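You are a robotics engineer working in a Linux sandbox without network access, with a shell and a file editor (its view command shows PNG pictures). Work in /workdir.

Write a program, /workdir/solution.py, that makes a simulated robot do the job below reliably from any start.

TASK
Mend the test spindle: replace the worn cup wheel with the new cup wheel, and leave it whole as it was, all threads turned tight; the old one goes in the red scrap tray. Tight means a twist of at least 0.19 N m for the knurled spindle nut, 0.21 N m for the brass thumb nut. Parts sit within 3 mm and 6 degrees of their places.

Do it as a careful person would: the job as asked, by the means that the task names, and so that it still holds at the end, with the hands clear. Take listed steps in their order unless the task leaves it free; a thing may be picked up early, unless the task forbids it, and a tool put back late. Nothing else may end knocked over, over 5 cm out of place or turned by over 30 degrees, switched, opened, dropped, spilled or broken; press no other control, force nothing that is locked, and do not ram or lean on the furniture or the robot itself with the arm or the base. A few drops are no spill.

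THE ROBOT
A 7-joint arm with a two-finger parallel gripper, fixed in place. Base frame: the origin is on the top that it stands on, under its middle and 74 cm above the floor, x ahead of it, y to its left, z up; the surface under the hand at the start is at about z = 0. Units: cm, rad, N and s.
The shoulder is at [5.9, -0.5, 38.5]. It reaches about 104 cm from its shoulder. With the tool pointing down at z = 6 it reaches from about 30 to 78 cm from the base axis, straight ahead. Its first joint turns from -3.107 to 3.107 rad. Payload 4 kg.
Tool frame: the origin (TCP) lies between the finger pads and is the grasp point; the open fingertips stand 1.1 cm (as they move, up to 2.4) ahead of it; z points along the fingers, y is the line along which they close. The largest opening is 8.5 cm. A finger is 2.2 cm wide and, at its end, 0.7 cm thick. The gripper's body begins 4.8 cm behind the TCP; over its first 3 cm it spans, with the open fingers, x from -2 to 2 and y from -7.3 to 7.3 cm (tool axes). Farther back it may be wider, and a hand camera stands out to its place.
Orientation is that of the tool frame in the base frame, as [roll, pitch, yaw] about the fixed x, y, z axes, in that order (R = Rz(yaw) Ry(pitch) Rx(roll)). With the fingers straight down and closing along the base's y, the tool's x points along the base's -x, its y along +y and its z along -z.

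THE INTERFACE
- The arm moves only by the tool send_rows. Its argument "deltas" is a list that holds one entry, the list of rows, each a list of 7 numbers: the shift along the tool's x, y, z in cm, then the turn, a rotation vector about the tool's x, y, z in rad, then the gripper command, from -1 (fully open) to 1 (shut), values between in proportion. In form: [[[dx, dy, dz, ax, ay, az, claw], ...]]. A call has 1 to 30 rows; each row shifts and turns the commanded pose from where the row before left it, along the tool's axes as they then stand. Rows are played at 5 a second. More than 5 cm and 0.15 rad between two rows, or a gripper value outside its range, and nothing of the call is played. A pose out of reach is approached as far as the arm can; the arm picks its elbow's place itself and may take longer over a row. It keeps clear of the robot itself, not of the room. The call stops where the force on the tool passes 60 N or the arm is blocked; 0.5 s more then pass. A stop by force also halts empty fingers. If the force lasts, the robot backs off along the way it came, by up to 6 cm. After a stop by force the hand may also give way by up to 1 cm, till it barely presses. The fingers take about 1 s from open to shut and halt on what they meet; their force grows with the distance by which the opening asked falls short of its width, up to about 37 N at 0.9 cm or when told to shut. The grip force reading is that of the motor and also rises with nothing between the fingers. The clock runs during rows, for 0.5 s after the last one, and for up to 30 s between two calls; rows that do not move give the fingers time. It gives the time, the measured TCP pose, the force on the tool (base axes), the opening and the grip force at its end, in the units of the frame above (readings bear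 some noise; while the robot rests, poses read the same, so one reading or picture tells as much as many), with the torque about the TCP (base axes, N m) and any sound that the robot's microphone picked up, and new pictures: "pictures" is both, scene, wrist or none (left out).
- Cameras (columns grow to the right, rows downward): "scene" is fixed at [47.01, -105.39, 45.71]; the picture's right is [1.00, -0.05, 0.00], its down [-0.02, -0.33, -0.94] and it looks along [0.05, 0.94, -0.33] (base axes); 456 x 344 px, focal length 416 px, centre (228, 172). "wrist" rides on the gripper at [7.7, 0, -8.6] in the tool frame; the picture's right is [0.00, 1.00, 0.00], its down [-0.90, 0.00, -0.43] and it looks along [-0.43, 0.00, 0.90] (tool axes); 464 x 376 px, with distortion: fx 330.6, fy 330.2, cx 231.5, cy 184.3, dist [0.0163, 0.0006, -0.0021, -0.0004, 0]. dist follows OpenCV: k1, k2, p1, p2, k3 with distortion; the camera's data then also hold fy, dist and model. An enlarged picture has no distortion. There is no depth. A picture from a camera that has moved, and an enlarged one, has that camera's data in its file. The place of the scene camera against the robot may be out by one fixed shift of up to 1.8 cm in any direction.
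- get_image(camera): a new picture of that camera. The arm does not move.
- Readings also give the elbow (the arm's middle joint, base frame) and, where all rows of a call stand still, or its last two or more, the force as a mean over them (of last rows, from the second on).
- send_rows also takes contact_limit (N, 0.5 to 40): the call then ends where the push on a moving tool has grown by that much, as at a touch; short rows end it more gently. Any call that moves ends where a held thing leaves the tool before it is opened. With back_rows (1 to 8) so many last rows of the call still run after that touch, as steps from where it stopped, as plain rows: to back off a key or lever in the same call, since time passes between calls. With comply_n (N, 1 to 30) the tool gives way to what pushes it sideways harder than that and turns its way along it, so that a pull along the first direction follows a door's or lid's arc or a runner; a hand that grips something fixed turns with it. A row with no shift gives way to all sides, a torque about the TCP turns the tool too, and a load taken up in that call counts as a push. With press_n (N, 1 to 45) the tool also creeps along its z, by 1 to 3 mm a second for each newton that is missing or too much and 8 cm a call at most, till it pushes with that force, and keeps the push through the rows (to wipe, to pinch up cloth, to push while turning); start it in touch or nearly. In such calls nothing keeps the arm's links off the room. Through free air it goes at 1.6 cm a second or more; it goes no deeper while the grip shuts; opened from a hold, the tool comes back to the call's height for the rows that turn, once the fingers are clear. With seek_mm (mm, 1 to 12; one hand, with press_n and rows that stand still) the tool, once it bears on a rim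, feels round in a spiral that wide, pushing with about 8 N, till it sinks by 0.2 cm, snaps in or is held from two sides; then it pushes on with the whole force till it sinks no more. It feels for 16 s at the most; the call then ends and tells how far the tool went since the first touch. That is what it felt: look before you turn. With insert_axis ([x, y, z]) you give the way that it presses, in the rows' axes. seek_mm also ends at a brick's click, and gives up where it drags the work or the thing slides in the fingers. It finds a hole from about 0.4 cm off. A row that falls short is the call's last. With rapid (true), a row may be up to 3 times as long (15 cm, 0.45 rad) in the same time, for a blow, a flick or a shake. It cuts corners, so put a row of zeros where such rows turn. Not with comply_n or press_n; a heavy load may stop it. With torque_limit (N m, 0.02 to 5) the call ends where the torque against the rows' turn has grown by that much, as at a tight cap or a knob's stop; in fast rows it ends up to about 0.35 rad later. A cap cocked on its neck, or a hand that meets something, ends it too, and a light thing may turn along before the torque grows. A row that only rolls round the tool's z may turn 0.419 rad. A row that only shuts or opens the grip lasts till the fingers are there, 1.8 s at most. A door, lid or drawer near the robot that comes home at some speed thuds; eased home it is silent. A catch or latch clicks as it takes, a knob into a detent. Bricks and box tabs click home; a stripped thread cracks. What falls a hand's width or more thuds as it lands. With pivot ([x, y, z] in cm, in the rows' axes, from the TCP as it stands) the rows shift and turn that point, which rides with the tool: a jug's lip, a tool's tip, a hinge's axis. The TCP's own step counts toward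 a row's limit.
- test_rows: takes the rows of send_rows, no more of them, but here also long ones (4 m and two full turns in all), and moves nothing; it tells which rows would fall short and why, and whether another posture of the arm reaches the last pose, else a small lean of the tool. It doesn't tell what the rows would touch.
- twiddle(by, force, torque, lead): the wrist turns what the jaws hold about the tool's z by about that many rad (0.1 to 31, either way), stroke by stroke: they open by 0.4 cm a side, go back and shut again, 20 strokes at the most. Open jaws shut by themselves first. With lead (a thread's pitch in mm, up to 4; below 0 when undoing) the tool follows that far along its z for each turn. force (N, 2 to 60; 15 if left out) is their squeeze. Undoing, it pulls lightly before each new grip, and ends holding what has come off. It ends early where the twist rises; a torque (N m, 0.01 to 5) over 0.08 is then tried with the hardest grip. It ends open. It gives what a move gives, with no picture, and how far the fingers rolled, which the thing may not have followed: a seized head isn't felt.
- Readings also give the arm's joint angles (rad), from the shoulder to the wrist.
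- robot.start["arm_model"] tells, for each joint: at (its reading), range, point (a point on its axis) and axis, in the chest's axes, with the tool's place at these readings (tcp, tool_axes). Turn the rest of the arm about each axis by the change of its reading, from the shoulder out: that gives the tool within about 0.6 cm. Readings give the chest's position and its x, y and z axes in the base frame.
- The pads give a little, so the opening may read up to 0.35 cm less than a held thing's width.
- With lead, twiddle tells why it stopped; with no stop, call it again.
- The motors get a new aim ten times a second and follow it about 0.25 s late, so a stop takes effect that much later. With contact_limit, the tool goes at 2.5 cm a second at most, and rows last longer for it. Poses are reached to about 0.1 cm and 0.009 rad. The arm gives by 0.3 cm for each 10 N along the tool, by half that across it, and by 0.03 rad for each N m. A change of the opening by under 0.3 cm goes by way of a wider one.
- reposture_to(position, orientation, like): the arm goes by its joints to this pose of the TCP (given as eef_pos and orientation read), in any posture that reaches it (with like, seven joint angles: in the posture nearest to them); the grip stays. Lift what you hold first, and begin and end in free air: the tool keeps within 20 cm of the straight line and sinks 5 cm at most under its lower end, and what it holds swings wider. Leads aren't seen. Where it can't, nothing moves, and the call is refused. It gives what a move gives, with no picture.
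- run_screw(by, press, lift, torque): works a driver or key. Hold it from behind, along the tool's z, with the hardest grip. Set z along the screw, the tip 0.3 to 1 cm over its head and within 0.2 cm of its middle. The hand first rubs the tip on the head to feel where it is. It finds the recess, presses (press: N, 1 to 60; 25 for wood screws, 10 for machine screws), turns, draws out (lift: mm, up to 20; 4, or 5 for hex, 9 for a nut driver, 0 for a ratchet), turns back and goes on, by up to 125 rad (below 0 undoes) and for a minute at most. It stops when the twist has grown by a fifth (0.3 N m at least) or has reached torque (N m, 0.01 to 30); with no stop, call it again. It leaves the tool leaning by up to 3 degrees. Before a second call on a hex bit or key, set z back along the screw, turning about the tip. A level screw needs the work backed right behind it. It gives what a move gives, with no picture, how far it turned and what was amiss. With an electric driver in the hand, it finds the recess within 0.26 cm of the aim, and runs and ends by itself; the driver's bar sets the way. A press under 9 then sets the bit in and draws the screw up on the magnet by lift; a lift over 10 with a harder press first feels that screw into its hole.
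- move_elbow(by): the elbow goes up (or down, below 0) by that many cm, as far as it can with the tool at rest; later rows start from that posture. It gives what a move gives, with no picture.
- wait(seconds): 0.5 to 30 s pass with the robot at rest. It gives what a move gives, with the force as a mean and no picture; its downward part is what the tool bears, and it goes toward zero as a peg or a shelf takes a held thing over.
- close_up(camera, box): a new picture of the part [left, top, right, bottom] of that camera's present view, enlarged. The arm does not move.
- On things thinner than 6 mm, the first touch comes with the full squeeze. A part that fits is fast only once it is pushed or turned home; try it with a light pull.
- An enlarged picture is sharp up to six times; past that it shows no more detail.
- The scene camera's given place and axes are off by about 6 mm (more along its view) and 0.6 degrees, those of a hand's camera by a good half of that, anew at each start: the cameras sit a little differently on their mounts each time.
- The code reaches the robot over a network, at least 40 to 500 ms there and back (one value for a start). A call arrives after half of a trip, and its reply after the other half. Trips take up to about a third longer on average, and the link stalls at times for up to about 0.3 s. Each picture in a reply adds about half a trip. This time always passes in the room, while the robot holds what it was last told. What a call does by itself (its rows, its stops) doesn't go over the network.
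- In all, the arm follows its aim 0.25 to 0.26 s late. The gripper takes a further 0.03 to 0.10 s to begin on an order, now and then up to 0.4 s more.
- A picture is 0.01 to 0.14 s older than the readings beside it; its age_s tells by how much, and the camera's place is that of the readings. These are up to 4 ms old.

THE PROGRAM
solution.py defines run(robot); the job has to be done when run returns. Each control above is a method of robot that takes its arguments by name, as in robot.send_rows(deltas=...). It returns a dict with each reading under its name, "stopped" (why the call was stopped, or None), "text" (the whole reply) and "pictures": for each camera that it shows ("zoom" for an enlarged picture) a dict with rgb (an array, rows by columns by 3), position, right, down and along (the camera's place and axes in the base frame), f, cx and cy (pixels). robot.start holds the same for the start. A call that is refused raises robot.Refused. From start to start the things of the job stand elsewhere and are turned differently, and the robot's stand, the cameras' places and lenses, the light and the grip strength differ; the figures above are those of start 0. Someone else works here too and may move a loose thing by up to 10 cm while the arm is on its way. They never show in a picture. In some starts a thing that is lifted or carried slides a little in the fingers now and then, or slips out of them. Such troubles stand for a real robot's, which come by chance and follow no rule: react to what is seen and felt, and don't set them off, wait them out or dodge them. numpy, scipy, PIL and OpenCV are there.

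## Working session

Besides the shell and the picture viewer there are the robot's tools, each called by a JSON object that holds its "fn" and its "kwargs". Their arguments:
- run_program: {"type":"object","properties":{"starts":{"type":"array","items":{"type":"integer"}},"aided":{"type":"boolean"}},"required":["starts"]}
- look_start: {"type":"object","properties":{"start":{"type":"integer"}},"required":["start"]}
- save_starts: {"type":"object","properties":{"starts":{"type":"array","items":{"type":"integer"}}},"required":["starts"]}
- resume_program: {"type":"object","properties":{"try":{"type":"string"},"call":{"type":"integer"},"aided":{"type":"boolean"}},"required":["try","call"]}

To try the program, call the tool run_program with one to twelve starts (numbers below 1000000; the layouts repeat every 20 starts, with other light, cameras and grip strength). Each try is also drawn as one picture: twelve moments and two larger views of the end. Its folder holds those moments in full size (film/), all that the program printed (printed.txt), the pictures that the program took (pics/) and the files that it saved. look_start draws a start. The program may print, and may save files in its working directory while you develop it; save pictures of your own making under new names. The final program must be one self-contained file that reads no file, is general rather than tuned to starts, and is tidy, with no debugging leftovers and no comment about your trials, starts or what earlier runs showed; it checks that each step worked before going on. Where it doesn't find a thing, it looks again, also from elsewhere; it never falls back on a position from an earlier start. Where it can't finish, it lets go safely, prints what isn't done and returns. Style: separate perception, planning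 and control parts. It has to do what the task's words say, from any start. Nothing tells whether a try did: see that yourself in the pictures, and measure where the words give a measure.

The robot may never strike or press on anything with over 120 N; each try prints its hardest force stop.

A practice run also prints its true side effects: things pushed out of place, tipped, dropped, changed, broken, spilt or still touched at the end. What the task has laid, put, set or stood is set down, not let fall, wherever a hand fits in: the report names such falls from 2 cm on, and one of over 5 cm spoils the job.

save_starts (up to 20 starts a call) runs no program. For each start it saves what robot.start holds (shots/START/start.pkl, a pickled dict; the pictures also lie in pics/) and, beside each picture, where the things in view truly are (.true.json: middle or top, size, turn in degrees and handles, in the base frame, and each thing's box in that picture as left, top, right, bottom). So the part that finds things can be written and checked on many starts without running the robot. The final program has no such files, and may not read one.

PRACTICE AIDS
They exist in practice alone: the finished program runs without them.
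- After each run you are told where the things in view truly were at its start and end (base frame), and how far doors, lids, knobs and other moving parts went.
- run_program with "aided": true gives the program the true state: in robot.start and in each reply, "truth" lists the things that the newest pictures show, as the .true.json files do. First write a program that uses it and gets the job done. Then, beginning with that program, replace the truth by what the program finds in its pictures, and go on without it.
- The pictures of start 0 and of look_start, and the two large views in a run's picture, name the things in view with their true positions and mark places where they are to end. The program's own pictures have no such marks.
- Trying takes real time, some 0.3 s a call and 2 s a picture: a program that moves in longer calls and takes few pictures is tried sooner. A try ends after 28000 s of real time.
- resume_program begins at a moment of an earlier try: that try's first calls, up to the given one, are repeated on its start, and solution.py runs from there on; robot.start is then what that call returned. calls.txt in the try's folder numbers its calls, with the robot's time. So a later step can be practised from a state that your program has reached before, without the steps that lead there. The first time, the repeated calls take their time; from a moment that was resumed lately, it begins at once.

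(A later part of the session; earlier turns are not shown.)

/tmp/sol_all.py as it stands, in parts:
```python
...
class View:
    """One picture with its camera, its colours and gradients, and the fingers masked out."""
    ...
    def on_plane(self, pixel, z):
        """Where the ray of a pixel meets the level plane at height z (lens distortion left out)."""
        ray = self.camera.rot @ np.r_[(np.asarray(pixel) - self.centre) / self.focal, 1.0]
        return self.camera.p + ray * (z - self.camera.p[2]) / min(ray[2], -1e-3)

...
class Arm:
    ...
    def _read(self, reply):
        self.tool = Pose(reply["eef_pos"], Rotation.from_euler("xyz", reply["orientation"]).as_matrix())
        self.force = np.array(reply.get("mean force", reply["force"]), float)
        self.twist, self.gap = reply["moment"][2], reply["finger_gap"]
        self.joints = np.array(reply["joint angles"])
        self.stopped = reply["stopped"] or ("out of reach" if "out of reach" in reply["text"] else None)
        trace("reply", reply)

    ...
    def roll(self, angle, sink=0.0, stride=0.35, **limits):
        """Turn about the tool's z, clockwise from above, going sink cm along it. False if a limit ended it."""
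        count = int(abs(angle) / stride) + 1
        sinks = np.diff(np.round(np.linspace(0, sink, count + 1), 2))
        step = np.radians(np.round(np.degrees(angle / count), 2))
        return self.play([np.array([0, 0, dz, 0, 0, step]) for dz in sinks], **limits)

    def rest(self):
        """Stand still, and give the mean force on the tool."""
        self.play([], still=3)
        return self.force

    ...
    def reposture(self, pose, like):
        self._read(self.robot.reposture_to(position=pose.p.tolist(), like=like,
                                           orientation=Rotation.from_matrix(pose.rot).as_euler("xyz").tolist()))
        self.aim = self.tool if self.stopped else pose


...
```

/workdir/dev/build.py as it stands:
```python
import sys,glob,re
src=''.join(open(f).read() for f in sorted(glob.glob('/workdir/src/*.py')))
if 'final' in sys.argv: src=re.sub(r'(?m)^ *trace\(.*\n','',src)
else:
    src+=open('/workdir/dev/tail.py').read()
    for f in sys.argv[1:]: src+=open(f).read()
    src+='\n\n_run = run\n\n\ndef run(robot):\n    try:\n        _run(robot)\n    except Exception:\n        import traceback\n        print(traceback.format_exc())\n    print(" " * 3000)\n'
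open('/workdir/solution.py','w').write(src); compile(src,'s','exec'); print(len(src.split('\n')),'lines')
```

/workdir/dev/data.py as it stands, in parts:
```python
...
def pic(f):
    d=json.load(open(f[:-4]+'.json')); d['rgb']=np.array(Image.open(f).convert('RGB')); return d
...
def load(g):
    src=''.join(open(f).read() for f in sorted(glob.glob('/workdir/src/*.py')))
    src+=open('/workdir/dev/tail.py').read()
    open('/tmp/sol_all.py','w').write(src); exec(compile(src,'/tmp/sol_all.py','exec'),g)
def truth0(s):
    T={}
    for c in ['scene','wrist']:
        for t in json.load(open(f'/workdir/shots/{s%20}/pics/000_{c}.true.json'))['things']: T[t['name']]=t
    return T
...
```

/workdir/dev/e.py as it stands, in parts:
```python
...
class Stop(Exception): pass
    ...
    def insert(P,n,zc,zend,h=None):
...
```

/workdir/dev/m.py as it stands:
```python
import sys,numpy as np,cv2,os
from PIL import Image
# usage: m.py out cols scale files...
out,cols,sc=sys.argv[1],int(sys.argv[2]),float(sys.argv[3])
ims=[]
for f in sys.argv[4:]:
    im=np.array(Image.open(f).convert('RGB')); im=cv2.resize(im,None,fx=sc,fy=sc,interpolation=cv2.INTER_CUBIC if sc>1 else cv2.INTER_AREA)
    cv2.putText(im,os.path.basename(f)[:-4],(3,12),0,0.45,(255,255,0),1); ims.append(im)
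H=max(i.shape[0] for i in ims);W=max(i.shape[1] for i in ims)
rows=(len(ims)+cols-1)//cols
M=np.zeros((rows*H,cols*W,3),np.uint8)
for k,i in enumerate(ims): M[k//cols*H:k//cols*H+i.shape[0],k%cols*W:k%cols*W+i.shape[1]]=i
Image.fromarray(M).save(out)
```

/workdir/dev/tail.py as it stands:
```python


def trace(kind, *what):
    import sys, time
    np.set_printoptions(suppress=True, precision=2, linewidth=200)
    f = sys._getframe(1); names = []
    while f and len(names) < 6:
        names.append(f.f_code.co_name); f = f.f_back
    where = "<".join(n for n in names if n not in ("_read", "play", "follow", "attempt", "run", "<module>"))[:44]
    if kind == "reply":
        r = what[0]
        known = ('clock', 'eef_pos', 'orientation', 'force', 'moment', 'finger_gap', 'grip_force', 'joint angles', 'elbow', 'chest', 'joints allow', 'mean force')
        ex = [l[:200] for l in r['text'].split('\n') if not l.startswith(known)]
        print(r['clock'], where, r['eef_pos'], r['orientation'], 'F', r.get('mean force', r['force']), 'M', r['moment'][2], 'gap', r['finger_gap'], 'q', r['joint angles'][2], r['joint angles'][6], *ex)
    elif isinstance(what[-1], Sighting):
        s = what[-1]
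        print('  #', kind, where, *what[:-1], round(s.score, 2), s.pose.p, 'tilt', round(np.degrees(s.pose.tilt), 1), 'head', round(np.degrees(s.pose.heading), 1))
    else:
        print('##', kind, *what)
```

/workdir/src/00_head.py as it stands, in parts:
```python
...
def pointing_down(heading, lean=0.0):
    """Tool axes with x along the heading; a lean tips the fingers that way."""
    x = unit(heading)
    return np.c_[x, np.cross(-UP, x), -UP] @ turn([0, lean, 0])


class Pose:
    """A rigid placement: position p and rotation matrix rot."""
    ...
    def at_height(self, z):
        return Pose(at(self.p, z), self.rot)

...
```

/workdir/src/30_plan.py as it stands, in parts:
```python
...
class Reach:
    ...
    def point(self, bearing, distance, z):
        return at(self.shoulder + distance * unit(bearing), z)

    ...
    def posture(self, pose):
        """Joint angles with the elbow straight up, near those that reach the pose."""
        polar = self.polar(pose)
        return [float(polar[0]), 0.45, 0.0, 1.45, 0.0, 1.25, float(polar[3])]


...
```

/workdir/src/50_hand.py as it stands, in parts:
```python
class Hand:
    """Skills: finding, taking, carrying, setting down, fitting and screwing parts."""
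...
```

View /workdir/dev/a.png

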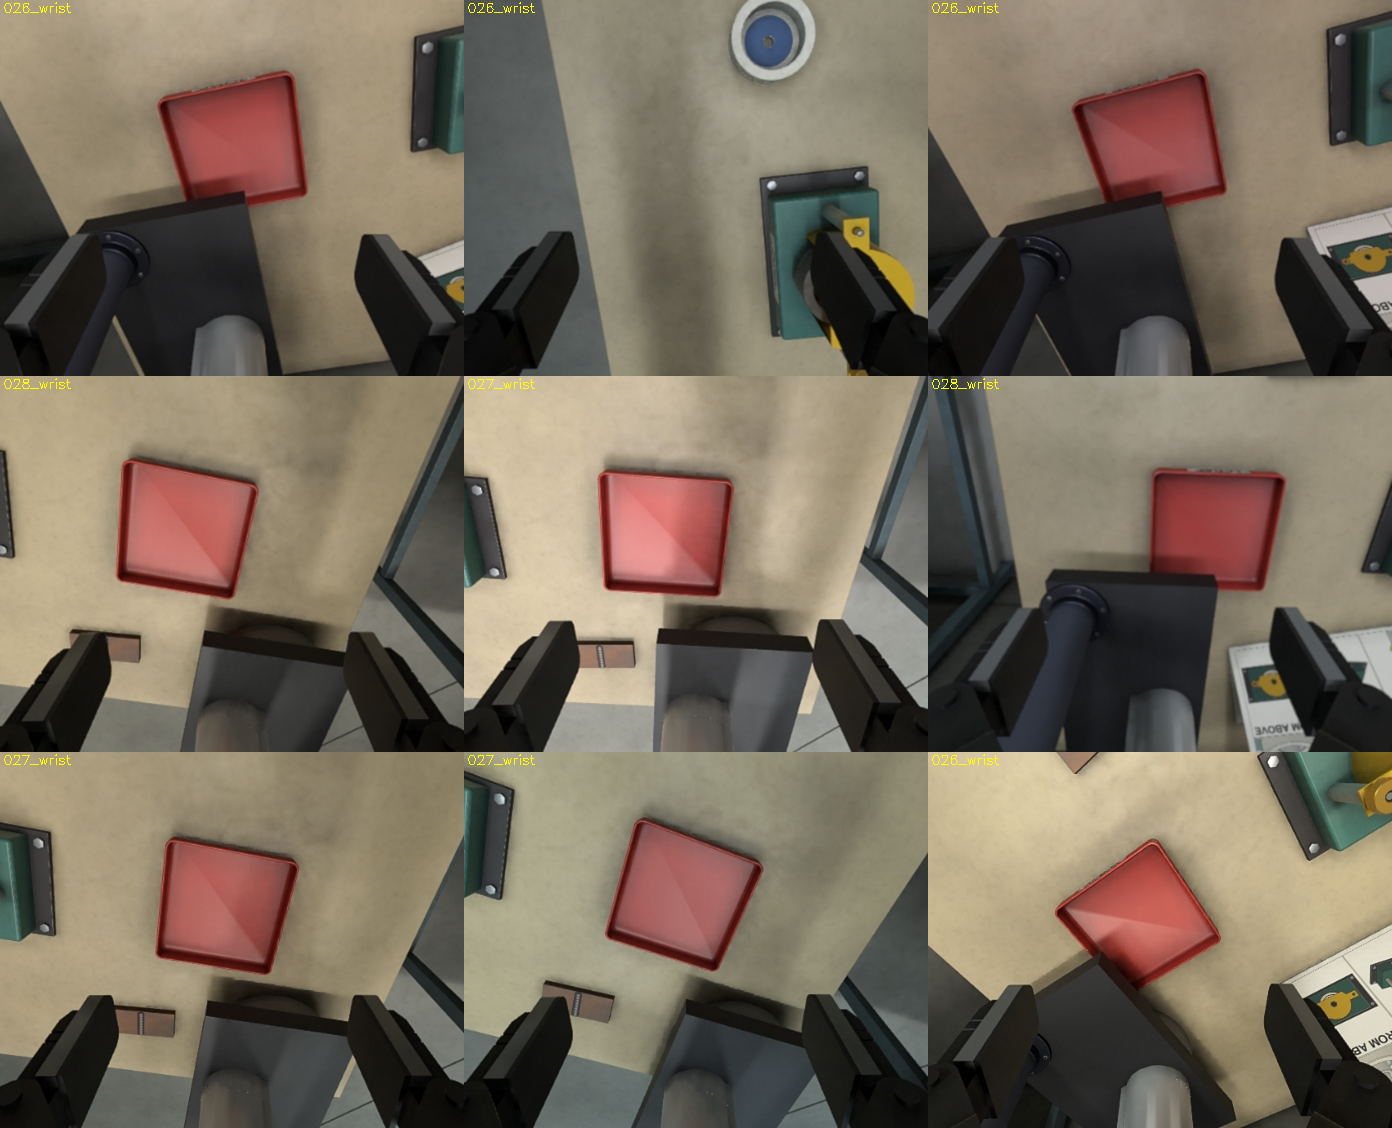

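```bash
cd /workdir && cat > dev/t10.py <<'E'
import pickle,numpy as np,sys
sys.path.insert(0,'dev')
from data import *
load(globals())
for s in range(20):
    d=pickle.load(open(f'shots/{s}/start.pkl','rb'))
    j=np.array(d['arm_model']['point'])+d['chest position']
    T=truth0(s)
    def g(n):
        for k in T:
            if n in k:
                for q in T[k]:
                    if q.startswith(('middle','top')) and T[k][q] is not None: return T[k][q]
    print(s,np.round(j[0],1),np.round(j[1],1),d['chest position'],g('hood'),g('scrap'),g('new'),np.round(d['pictures']['scene']['position']))
print(d['arm_model'])
def V(s): 
    f=sorted(glob.glob(f'runs/014_start{s}/pics/02[5-9]_wrist.png'))[0]; p=pic(f); return View(p,np.zeros(3))
for s,pts in {22:[(247,203),(243,192),(78,232),(87,220),(122,256)],27:[(289,211),(287,199),(118,208),(124,195),(147,234)],31:[(175,212),(173,201),(305,372)],26:[(194,266),(195,253),(348,275),(342,261)],25:[(203,270),(204,256)]}.items():
    v=V(s)
    for u in pts: print(s,u,[v.on_plane(u,z).round(1).tolist() for z in (7,8,10)])
E
python dev/t10.py; python dev/m.py dev/a.png 2 2 runs/014_start24/pics/000_scene.png runs/014_start28/pics/000_scene.png runs/014_start32/pics/000_scene.png runs/014_start25/pics/000_scene.png
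```

```text
0 [ 6.  -0.  25.6] [ 5.9 -0.5 38.5] [0.01, -0.01, 38.48] None [72.5, -37.8, 0.4] None [  47. -105.   46.]
1 [ 6.   0.  25.6] [ 6.2 -0.5 38.5] [-0.01, -0.0, 38.48] None [12.0, -24.6, 0.4] None [109.  27.  51.]
2 [ 6.   0.  25.6] [ 6.4 -0.3 38.5] [-0.0, -0.0, 38.46] None [12.0, 25.4, 0.4] None [128. 106.  63.]
3 [ 6.   0.  25.6] [ 5.9 -0.5 38.5] [0.01, -0.0, 38.48] None [12.0, -24.6, 0.4] None [122.  18.  42.]
4 [ 6.   0.  25.6] [ 6.5 -0.3 38.5] [0.0, 0.01, 38.47] None [12.0, 25.4, 0.4] None [-19.  88.  47.]
5 [ 6.   0.  25.7] [ 5.5 -0.2 38.5] [-0.02, 0.01, 38.5] None [17.0, -24.6, 0.4] None [119.   3.  56.]
6 [ 6.   0.  25.6] [ 5.6 -0.3 38.5] [0.01, 0.0, 38.47] None [12.0, -24.6, 0.4] None [100.  43.  47.]
7 [ 6.   0.  25.7] [ 6.4 -0.4 38.5] [0.0, -0.0, 38.49] None [12.0, 25.4, 0.4] None [108. 121.  65.]
8 [ 6.  -0.  25.6] [ 6.2 -0.5 38.5] [-0.01, -0.01, 38.48] None [65.5, -30.7, 0.4] None [  44. -162.   81.]
9 [ 6.   0.  25.7] [ 6.2 -0.5 38.5] [-0.01, 0.01, 38.5] None [12.0, -24.6, 0.4] None [99. 35. 52.]
10 [ 6.   0.  25.7] [ 5.8 -0.5 38.5] [0.01, -0.0, 38.49] None [17.0, -24.6, 0.4] None [139.  47.  61.]
11 [ 6.   0.  25.6] [ 6.1 -0.5 38.5] [-0.0, 0.02, 38.47] None [17.0, 20.4, 0.4] None [110.  77.  54.]
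12 [ 6.   0.  25.6] [ 5.6  0.4 38.5] [-0.01, 0.0, 38.47] None [78.0, 24.6, 0.4] None [157. -22.  57.]
13 [ 6.   0.  25.7] [ 5.5 -0.2 38.5] [0.01, 0.01, 38.49] None [12.0, -24.6, 0.4] None [112.  40.  59.]
14 [ 6.   0.  25.6] [ 6.2 -0.5 38.5] [0.02, -0.0, 38.48] None [73.1, 37.2, 0.4] None [ 36. -66.  37.]
15 [ 6.   0.  25.6] [ 5.9 -0.5 38.5] [-0.01, 0.01, 38.48] None [12.0, 25.4, 0.4] None [106.  86.  49.]
16 [ 6.  -0.  25.6] [ 6.1 -0.5 38.5] [-0.0, -0.01, 38.47] None [12.0, -24.6, 0.4] None [125.   5.  36.]
17 [ 6.   0.  25.6] [ 5.8 -0.5 38.5] [0.02, 0.0, 38.48] None [65.5, -30.7, 0.4] None [ 14. -94.  46.]
18 [ 6.   0.  25.7] [ 6.  -0.5 38.5] [0.01, 0.01, 38.49] None [72.5, -37.8, 0.4] None [  38. -106.   47.]
19 [ 6.   0.  25.6] [ 5.9 -0.5 38.5] [0.01, 0.01, 38.48] None [12.0, -24.6, 0.4] None [120.  10.  38.]
{'at': [-0.26075, 0.3639, 0.4571, 1.40045, -0.15987, 1.41372, -2.42513], 'range': [[-3.05433, 3.05433], [-2.19911, 2.19911], [-3.05433, 3.05433], [0.03491, 2.53073], [-3.05433, 3.05433], [-2.04204, 2.04204], [-3.05433, 3.05433]], 'point': [[6.0, 0.0, -12.83], [5.86, -0.52, 0.0], [12.93, -3.07, 19.66], [20.57, -4.51, 39.22], [36.49, -17.55, 35.86], [44.39, -24.41, 34.21], [44.4, -24.4, 17.46]], 'axis': [[0.0, 0.0, 1.0], [0.2578, 0.9662, 0.0], [-0.3439, 0.0918, -0.9345], [0.6298, 0.7607, -0.1571], [-0.7447, 0.6488, 0.1564], [0.6569, 0.754, 0.0001], [-0.0001, -0.0001, 1.0]], 'slides': [False, False, False, False, False, False, False], 'tcp': [44.41, -24.39, 3.26], 'tool_axes': [[-1.0, 0.0003, -0.0001], [0.0003, 1.0, 0.0001], [0.0001, 0.0001, -1.0]]}
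22 (247, 203) [[12.1, 20.3, 7.0], [12.2, 20.9, 8.0], [12.3, 21.9, 10.0]]
22 (243, 192) [[11.9, 22.0, 7.0], [12.0, 22.5, 8.0], [12.1, 23.5, 10.0]]
22 (78, 232) [[-11.0, 20.6, 7.0], [-10.3, 21.1, 8.0], [-9.0, 22.2, 10.0]]
22 (87, 220) [[-9.1, 22.1, 7.0], [-8.5, 22.6, 8.0], [-7.2, 23.6, 10.0]]
22 (122, 256) [[-6.6, 15.6, 7.0], [-6.0, 16.2, 8.0], [-4.9, 17.6, 10.0]]
27 (289, 211) [[12.6, 20.1, 7.0], [12.4, 20.7, 8.0], [11.9, 21.8, 10.0]]
27 (287, 199) [[12.1, 21.9, 7.0], [11.9, 22.4, 8.0], [11.5, 23.4, 10.0]]
27 (118, 208) [[-9.8, 19.6, 7.0], [-9.4, 20.2, 8.0], [-8.6, 21.4, 10.0]]
27 (124, 195) [[-8.8, 21.5, 7.0], [-8.4, 22.1, 8.0], [-7.8, 23.2, 10.0]]
27 (147, 234) [[-6.2, 15.7, 7.0], [-6.0, 16.4, 8.0], [-5.4, 17.8, 10.0]]
31 (175, 212) [[11.0, 20.6, 7.0], [11.5, 21.0, 8.0], [12.4, 21.7, 10.0]]
31 (173, 201) [[11.8, 22.0, 7.0], [12.3, 22.4, 8.0], [13.2, 23.0, 10.0]]
31 (305, 372) [[9.6, -16.9, 7.0], [10.1, -15.5, 8.0], [11.1, -12.8, 10.0]]
26 (194, 266) [[12.1, -10.3, 7.0], [12.0, -11.2, 8.0], [11.8, -12.8, 10.0]]
26 (195, 253) [[12.0, -12.6, 7.0], [11.9, -13.4, 8.0], [11.8, -14.9, 10.0]]
26 (348, 275) [[-10.3, -10.4, 7.0], [-9.8, -11.3, 8.0], [-8.7, -12.9, 10.0]]
26 (342, 261) [[-8.8, -12.9, 7.0], [-8.4, -13.6, 8.0], [-7.4, -15.1, 10.0]]
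25 (203, 270) [[12.0, -9.3, 7.0], [12.0, -10.1, 8.0], [12.1, -11.8, 10.0]]
25 (204, 256) [[12.2, -11.8, 7.0], [12.3, -12.5, 8.0], [12.4, -14.1, 10.0]]
```

View /workdir/dev/a.png

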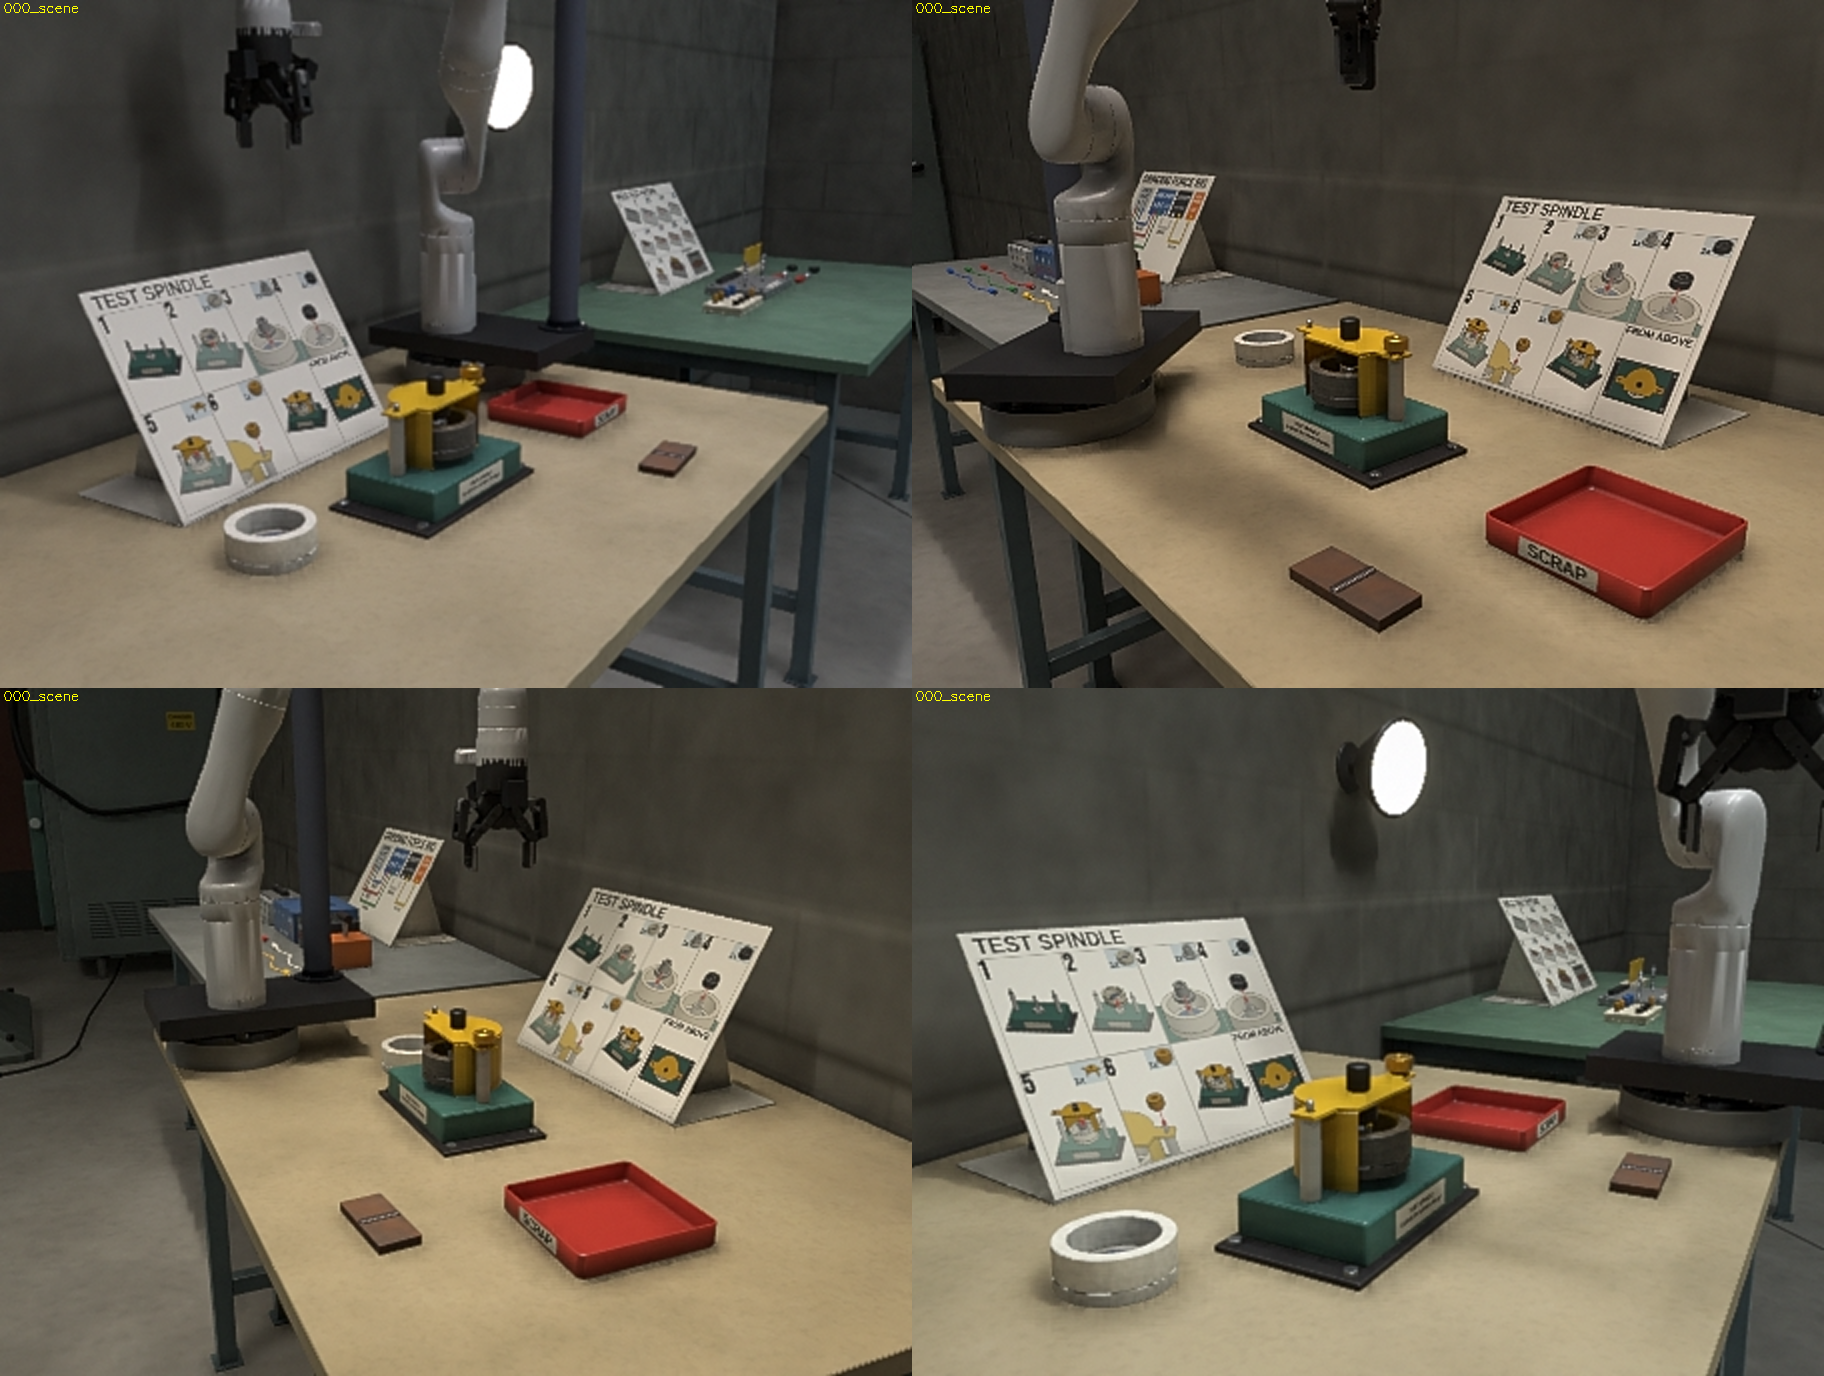

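```bash
cd /workdir && grep -A125 "step fit the new" runs/014_start30/printed.txt | grep -E "close_on|take_hold|Trying|probe<lower|confirm<set_down|confirm<reach" | cut -c1-175; echo; grep -h "confirm<scrap" runs/014_*/printed.txt | cut -c1-120; echo; python - <<'E'
import re,glob,numpy as np
for f in sorted(glob.glob('runs/014_*/printed.txt')):
    big=[];q=0;seek=0
    for l in open(f):
        m=re.match(r'([\d.]+) (\S+) .* F (\[[^]]*\]) M (\S+) gap \S+ q (\S+)',l)
        if m:
            F=np.linalg.norm(eval(m[3])); q=max(q,abs(float(m[5])))
            if F>11: big.append((m[1],m[2][:22],round(F)))
            seek+=m[2].startswith('seek')
    print(f[9:16],'q3',q,'seeks',seek,len(big),sorted(big,key=lambda b:-b[2])[:4])
E
```

```text
  # confirm confirm<reach_for<pick<fit new cup wheel 0.93 [ 78.16 -25.34   0.03] tilt 0.8 head 0.4
494.4 set_gap<close_on<pick<fit [76.8, -21.17, 4.25] [3.131, -0.2, 0.269] F [0.39, -0.77, 0.49] M 0.04 gap 1.37 q -0.377 0.489
  # confirm confirm<check_grip<take_hold<pick<fit new cup wheel 0.86 [ 78.15 -25.29   0.06] tilt 0.9 head -0.2
Trying again: the new cup wheel needs a squarer grip.
  # confirm confirm<reach_for<pick<fit new cup wheel 0.96 [ 78.15 -25.29   0.08] tilt 0.5 head -0.3
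510.2 set_gap<close_on<pick<fit [78.56, -20.98, 4.28] [3.138, -0.407, -0.225] F [0.14, -0.49, 0.09] M -0.03 gap 1.43 q -0.159 -0.082
  # confirm confirm<check_grip<take_hold<pick<fit new cup wheel 0.91 [ 78.02 -25.29   0.05] tilt 0.8 head 0.2
Trying again: the new cup wheel needs a squarer grip.
  # confirm confirm<reach_for<pick<fit new cup wheel 0.93 [ 78.02 -25.28   0.05] tilt 0.7 head 0.3
525.9 set_gap<close_on<pick<fit [76.66, -21.15, 4.22] [3.133, -0.199, 0.255] F [0.74, -0.62, 0.09] M 0.05 gap 1.35 q -0.356 0.483
  # confirm confirm<check_grip<take_hold<pick<fit new cup wheel 0.84 [ 77.86 -25.29   0.01] tilt 1.1 head 0.1
Trying again: the new cup wheel needs a squarer grip.
  # confirm confirm<reach_for<pick<fit new cup wheel 0.95 [ 77.88 -25.23   0.08] tilt 0.5 head -0.3
541.8 set_gap<close_on<pick<fit [78.66, -20.98, 4.34] [3.14, -0.408, -0.314] F [0.16, 0.38, 0.26] M -0.04 gap 1.38 q -0.091 -0.178
  # confirm confirm<check_grip<take_hold<pick<fit new cup wheel 0.91 [ 77.79 -25.23   0.1 ] tilt 0.8 head 0.1
Trying again: the new cup wheel needs a squarer grip.
  # confirm confirm<reach_for<pick<fit new cup wheel 0.89 [ 77.83 -25.15   0.07] tilt 0.1 head 0.2
559.1 set_gap<close_on<pick<fit [73.65, -23.95, 4.21] [-3.14, 0.002, -1.857] F [0.21, -0.28, 0.08] M -0.08 gap 1.33 q 0.208 -1.461
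  # confirm confirm<check_grip<take_hold<pick<fit new cup wheel 0.71 [ 77.85 -25.15  -0.  ] tilt 0.5 head 0.2
Trying again: the new cup wheel slipped out of the fingers.
  # confirm confirm<reach_for<pick<fit new cup wheel 0.02 [ 75.41 -25.49  16.5 ] tilt 1.4 head 0.4
  # confirm confirm<reach_for<pick<fit new cup wheel 0.93 [ 70.92 -23.46   0.1 ] tilt 0.2 head 0.1
594.7 set_gap<close_on<pick<fit [69.76, -19.29, 4.22] [3.14, -0.002, 0.263] F [0.05, 0.26, 0.25] M -0.03 gap 1.29 q -0.183 0.459
  # confirm confirm<check_grip<take_hold<pick<fit new cup wheel 0.85 [ 70.87 -23.44   0.09] tilt 0.2 head 0.1
  # confirm confirm<reach_for<pick<fit wheel flange 0.87 [39.39  0.46  0.01] tilt 0.3 head 164.9
640.0 set_gap<close_on<pick<fit [39.45, 0.45, 3.36] [3.136, 0.0, 0.096] F [0.38, -0.08, 0.52] M 0.01 gap 2.48 q -0.007 -0.134
  # confirm confirm<check_grip<take_hold<pick<fit wheel flange 0.89 [39.43  0.4   0.07] tilt 0.4 head 164.9
  # confirm confirm<reach_for<pick<fit knurled spindle nut 0.94 [ 33.47 -23.09   0.06] tilt 0.5 head -179.8
683.8 set_gap<close_on<pick<fit [33.44, -23.03, 2.86] [-3.133, 0.004, -0.714] F [-0.03, 0.07, 0.25] M 0.01 gap 3.51 q -0.007 0.028
  # confirm confirm<check_grip<take_hold<pick<fit knurled spindle nut 0.92 [ 33.53 -23.06   0.02] tilt 0.4 head -179.8

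  # confirm confirm<scrap scrap tray 0.68 [12.4  25.16  0.  ] tilt 0.0 head 0.2
  # confirm confirm<scrap scrap tray 0.71 [ 11.97 -24.29   0.  ] tilt 0.0 head 0.0
  # confirm confirm<scrap scrap tray 0.64 [12.16 24.98  0.  ] tilt 0.0 head -2.5
  # confirm confirm<scrap scrap tray 0.82 [ 16.98 -24.47   0.  ] tilt 0.0 head 0.0
  # confirm confirm<scrap scrap tray 0.74 [ 11.58 -24.43   0.  ] tilt 0.0 head -0.0
  # confirm confirm<scrap scrap tray 0.94 [ 65.48 -30.76   0.  ] tilt 0.0 head -44.7
  # confirm confirm<scrap scrap tray 0.77 [ 11.72 -24.51   0.  ] tilt 0.0 head 0.2
  # confirm confirm<scrap scrap tray 0.75 [ 17.01 -24.48   0.  ] tilt 0.0 head 0.1
  # confirm confirm<scrap scrap tray 0.59 [17.32 20.18  0.  ] tilt 0.0 head 0.2
  # confirm confirm<scrap scrap tray 0.55 [17.03 20.19  0.  ] tilt 0.0 head 0.2
  # confirm confirm<scrap scrap tray 0.65 [16.75 20.17  0.  ] tilt 0.0 head 0.2
  # confirm confirm<scrap scrap tray 0.95 [77.73 24.57  0.  ] tilt 0.0 head 0.2
  # confirm confirm<scrap scrap tray 0.93 [73.09 37.18  0.  ] tilt 0.0 head -44.7

start22 q3 1.138 seeks 0 1 [('451.1', 'move<travel<set_down', 11)]
start23 q3 1.131 seeks 1 0 []
start24 q3 1.346 seeks 0 1 [('425.6', 'move<travel<set_down', 14)]
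start25 q3 1.203 seeks 0 0 []
start26 q3 1.086 seeks 1 0 []
start27 q3 1.143 seeks 0 0 []
start28 q3 1.194 seeks 1 0 []
start29 q3 1.119 seeks 0 0 []
start30 q3 1.148 seeks 0 0 []
start31 q3 1.154 seeks 1 0 []
start32 q3 1.152 seeks 0 0 []
start34 q3 2.072 seeks 0 0 []
```

```bash
cd /workdir && cat > dev/x_elbow.py <<'E'


def run(robot):
    hand = Hand(robot); arm, reach = hand.arm, hand.reach
    print(robot.start.keys())
    for dist, z in ((45, 32), (34, 32), (66, 22)):
        pose = Pose(reach.point(0.0, dist, z), pointing_down(0.0))
        arm.reposture(pose.at_height(33) if dist < 60 else pose, reach.posture(pose))
        print('J', arm.joints)
        for k in range(3):
            arm.roll(arm.joints[6] - 2.1, stride=0.4); print('J back', arm.joints)
            arm.roll(4.2, stride=0.3); print('J fwd', arm.joints)
        for by in (30, 5):
            r = robot.move_elbow(by=by); print(r['text']); arm._read(r)
        arm.rest()
E
python dev/build.py dev/x_elbow.py
```

```text
1431 lines
```

{"fn": "run_program", "kwargs": {"starts": [1], "aided": true}}

```text
start 1: the program ran to its end; ended at 113 s after 30 calls; force stops 0; side effects: none; picture: runs/015_start1/film.png
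truly, at the start (base frame, cm): new cup wheel middle [73.6, -25.6, 2.0], turned 79.0 degrees; wheel flange middle [48.0, -23.1, 8.5], turned 180.0 degrees; wheel hood middle [48.0, -24.6, 10.5], turned 180.0 degrees; knurled spindle nut middle [48.0, -23.1, 10.9], turned 180.0 degrees; brass thumb nut middle [39.8, -23.1, 13.9], turned 180.0 degrees; worn cup wheel middle [48.0, -23.1, 8.0], turned 180.0 degrees; scrap top [12.0, -24.6, 0.4], turned 180.0 degrees
truly, at the end (base frame, cm): new cup wheel middle [73.6, -25.6, 2.0], turned 79.0 degrees; wheel flange middle [48.0, -23.1, 8.5], turned 180.0 degrees; wheel hood middle [48.0, -24.6, 10.5], turned 180.0 degrees; worn cup wheel middle [48.0, -23.1, 8.0], turned 180.0 degrees
```

```bash
cd /workdir && grep -v -E "^[0-9.]+ roll|^chest|^force|^moment|^finger|^grip|^orient|^clock" runs/015_start1/printed.txt | cut -c1-260
```

```text
0.0 __init__<__init__ [45.5, -11.72, 42.58] [3.141, 0.0, 3.141] F [-0.7, -0.2, 0.2] M 0.02 gap 8.53 q 0.958 -2.567
dict_keys(['stopped', 'text', 'clock', 'eef_pos', 'orientation', 'force', 'moment', 'finger_gap', 'grip_force', 'joint angles', 'elbow', 'chest position', 'chest axes', 'truth', 'pictures', 'arm_model'])
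8.2 reposture<_run_code [50.99, -0.0, 32.99] [3.14, 0.0, 0.002] F [-0.1, -0.4, -0.3] M 0.01 gap 8.53 q -0.042 -0.014
J [-0.03  0.41 -0.04  1.6   0.02  1.14 -0.01]
J back [-0.71  0.74 -1.27  1.58  0.72  1.36  1.47]
J fwd [ 0.78  0.7   1.36  1.63 -0.7   1.39 -1.42]
J back [-0.73  0.81 -1.38  1.58  0.81  1.43  0.71]
J fwd [ 0.78  0.7   1.36  1.63 -0.7   1.39 -2.1 ]
J back [-0.74  0.92 -1.53  1.58  0.92  1.53  0.62]
J fwd [ 0.81  0.83  1.54  1.63 -0.83  1.5  -1.98]
eef_pos: [51.03, -0.01, 32.99]
joint angles: [0.171, 0.405, 0.25, 1.609, -0.108, 1.141, -2.665]
elbow: [22.66, 2.15, 76.9]
out of reach, approached as far as the arm can: row 1
35.1 _run_code<_run_module_as_main [51.03, -0.01, 32.99] [3.141, 0.0, -2.77] F [-0.3, 0.1, 0.2] M 0.02 gap 8.53 q 0.25 -2.665 out of reach, approached as far as the arm can: row 1
eef_pos: [51.02, 0.01, 32.97]
joint angles: [0.171, 0.405, 0.251, 1.609, -0.108, 1.141, -2.663]
elbow: [22.66, 2.15, 76.9]
out of reach, approached as far as the arm can: row 1
36.1 _run_code<_run_module_as_main [51.02, 0.01, 32.97] [3.14, 0.0, -2.77] F [-0.2, -0.2, 0.5] M 0.01 gap 8.53 q 0.251 -2.663 out of reach, approached as far as the arm can: row 1
37.5 rest [51.02, 0.01, 32.97] [3.14, 0.0, -2.77] F [-0.58, -0.04, 0.14] M 0.01 gap 8.53 q 0.251 -2.663
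45.8 reposture<_run_code [40.0, -0.03, 32.97] [3.141, 0.002, 0.0] F [-0.2, -0.7, -0.5] M -0.04 gap 8.53 q -0.442 -0.101
J [-0.38  0.2  -0.44  1.93  0.1   1.04 -0.1 ]
J back [-0.99  0.74 -1.63  1.91  0.75  1.36  1.34]
J fwd [ 0.49  0.18  0.58  1.96 -0.11  1.04 -1.86]
J back [-0.98  0.79 -1.68  1.92  0.8   1.4   1.04]
J fwd [ 0.36  0.17  0.42  1.95 -0.08  1.04 -2.14]
J back [-0.96  0.86 -1.74  1.91  0.84  1.47  1.02]
J fwd [ 0.32  0.16  0.37  1.95 -0.07  1.04 -2.12]
eef_pos: [39.95, 0.01, 33.01]
joint angles: [0.318, 0.162, 0.372, 1.953, -0.068, 1.037, -2.117]
elbow: [12.61, 1.79, 80.32]
out of reach, approached as far as the arm can: row 1
72.0 _run_code<_run_module_as_main [39.95, 0.01, 33.01] [-3.14, 0.0, -2.201] F [0.3, -0.6, 0.0] M 0.01 gap 8.53 q 0.372 -2.117 out of reach, approached as far as the arm can: row 1
eef_pos: [39.95, 0.01, 33.01]
joint angles: [0.318, 0.162, 0.372, 1.953, -0.068, 1.037, -2.117]
elbow: [12.61, 1.79, 80.32]
out of reach, approached as far as the arm can: row 1
73.0 _run_code<_run_module_as_main [39.95, 0.01, 33.01] [-3.14, 0.0, -2.201] F [0.6, -0.5, 0.0] M 0.01 gap 8.53 q 0.372 -2.117 out of reach, approached as far as the arm can: row 1
74.3 rest [39.95, 0.01, 33.01] [-3.14, 0.0, -2.201] F [0.18, 0.04, -0.13] M 0.0 gap 8.53 q 0.372 -2.117
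81.7 reposture<_run_code [71.98, -0.04, 22.05] [3.14, 0.004, 0.0] F [0.6, -0.4, -0.8] M 0.0 gap 8.53 q 0.283 0.115
J [ 0.1   1.01  0.28  0.82 -0.24  1.33  0.12]
J back [-0.3   1.2  -1.1   0.8   0.99  1.51  1.59]
J fwd [ 0.3   1.12  0.96  0.84 -0.83  1.48 -1.85]
J back [-0.27  1.15 -0.9   0.81  0.81  1.45  1.4 ]
J fwd [ 0.3   1.11  0.94  0.85 -0.82  1.46 -2.1 ]
J back [-0.26  1.14 -0.87  0.81  0.78  1.44  1.41]
J fwd [ 0.28  1.09  0.87  0.85 -0.75  1.44 -2.13]
eef_pos: [72.05, -0.03, 22.0]
joint angles: [0.063, 1.007, 0.187, 0.827, -0.162, 1.316, -2.379]
elbow: [41.37, 1.7, 60.84]
out of reach, approached as far as the arm can: row 1
110.4 _run_code<_run_module_as_main [72.05, -0.03, 22.0] [-3.14, 0.002, -2.457] F [0.9, 0.5, 0.5] M -0.02 gap 8.53 q 0.187 -2.379 out of reach, approached as far as the arm can: row 1
eef_pos: [72.03, -0.03, 21.99]
joint angles: [0.065, 1.007, 0.188, 0.829, -0.162, 1.316, -2.379]
elbow: [41.37, 1.7, 60.84]
out of reach, approached as far as the arm can: row 1
111.4 _run_code<_run_module_as_main [72.03, -0.03, 21.99] [-3.14, 0.002, -2.457] F [0.2, 1.1, -0.2] M 0.02 gap 8.53 q 0.188 -2.379 out of reach, approached as far as the arm can: row 1
112.7 rest [72.03, -0.03, 21.99] [-3.14, 0.002, -2.457] F [-0.15, 0.07, -0.07] M -0.03 gap 8.53 q 0.188 -2.379
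                                                                                                                                                                                                                                                                    
```

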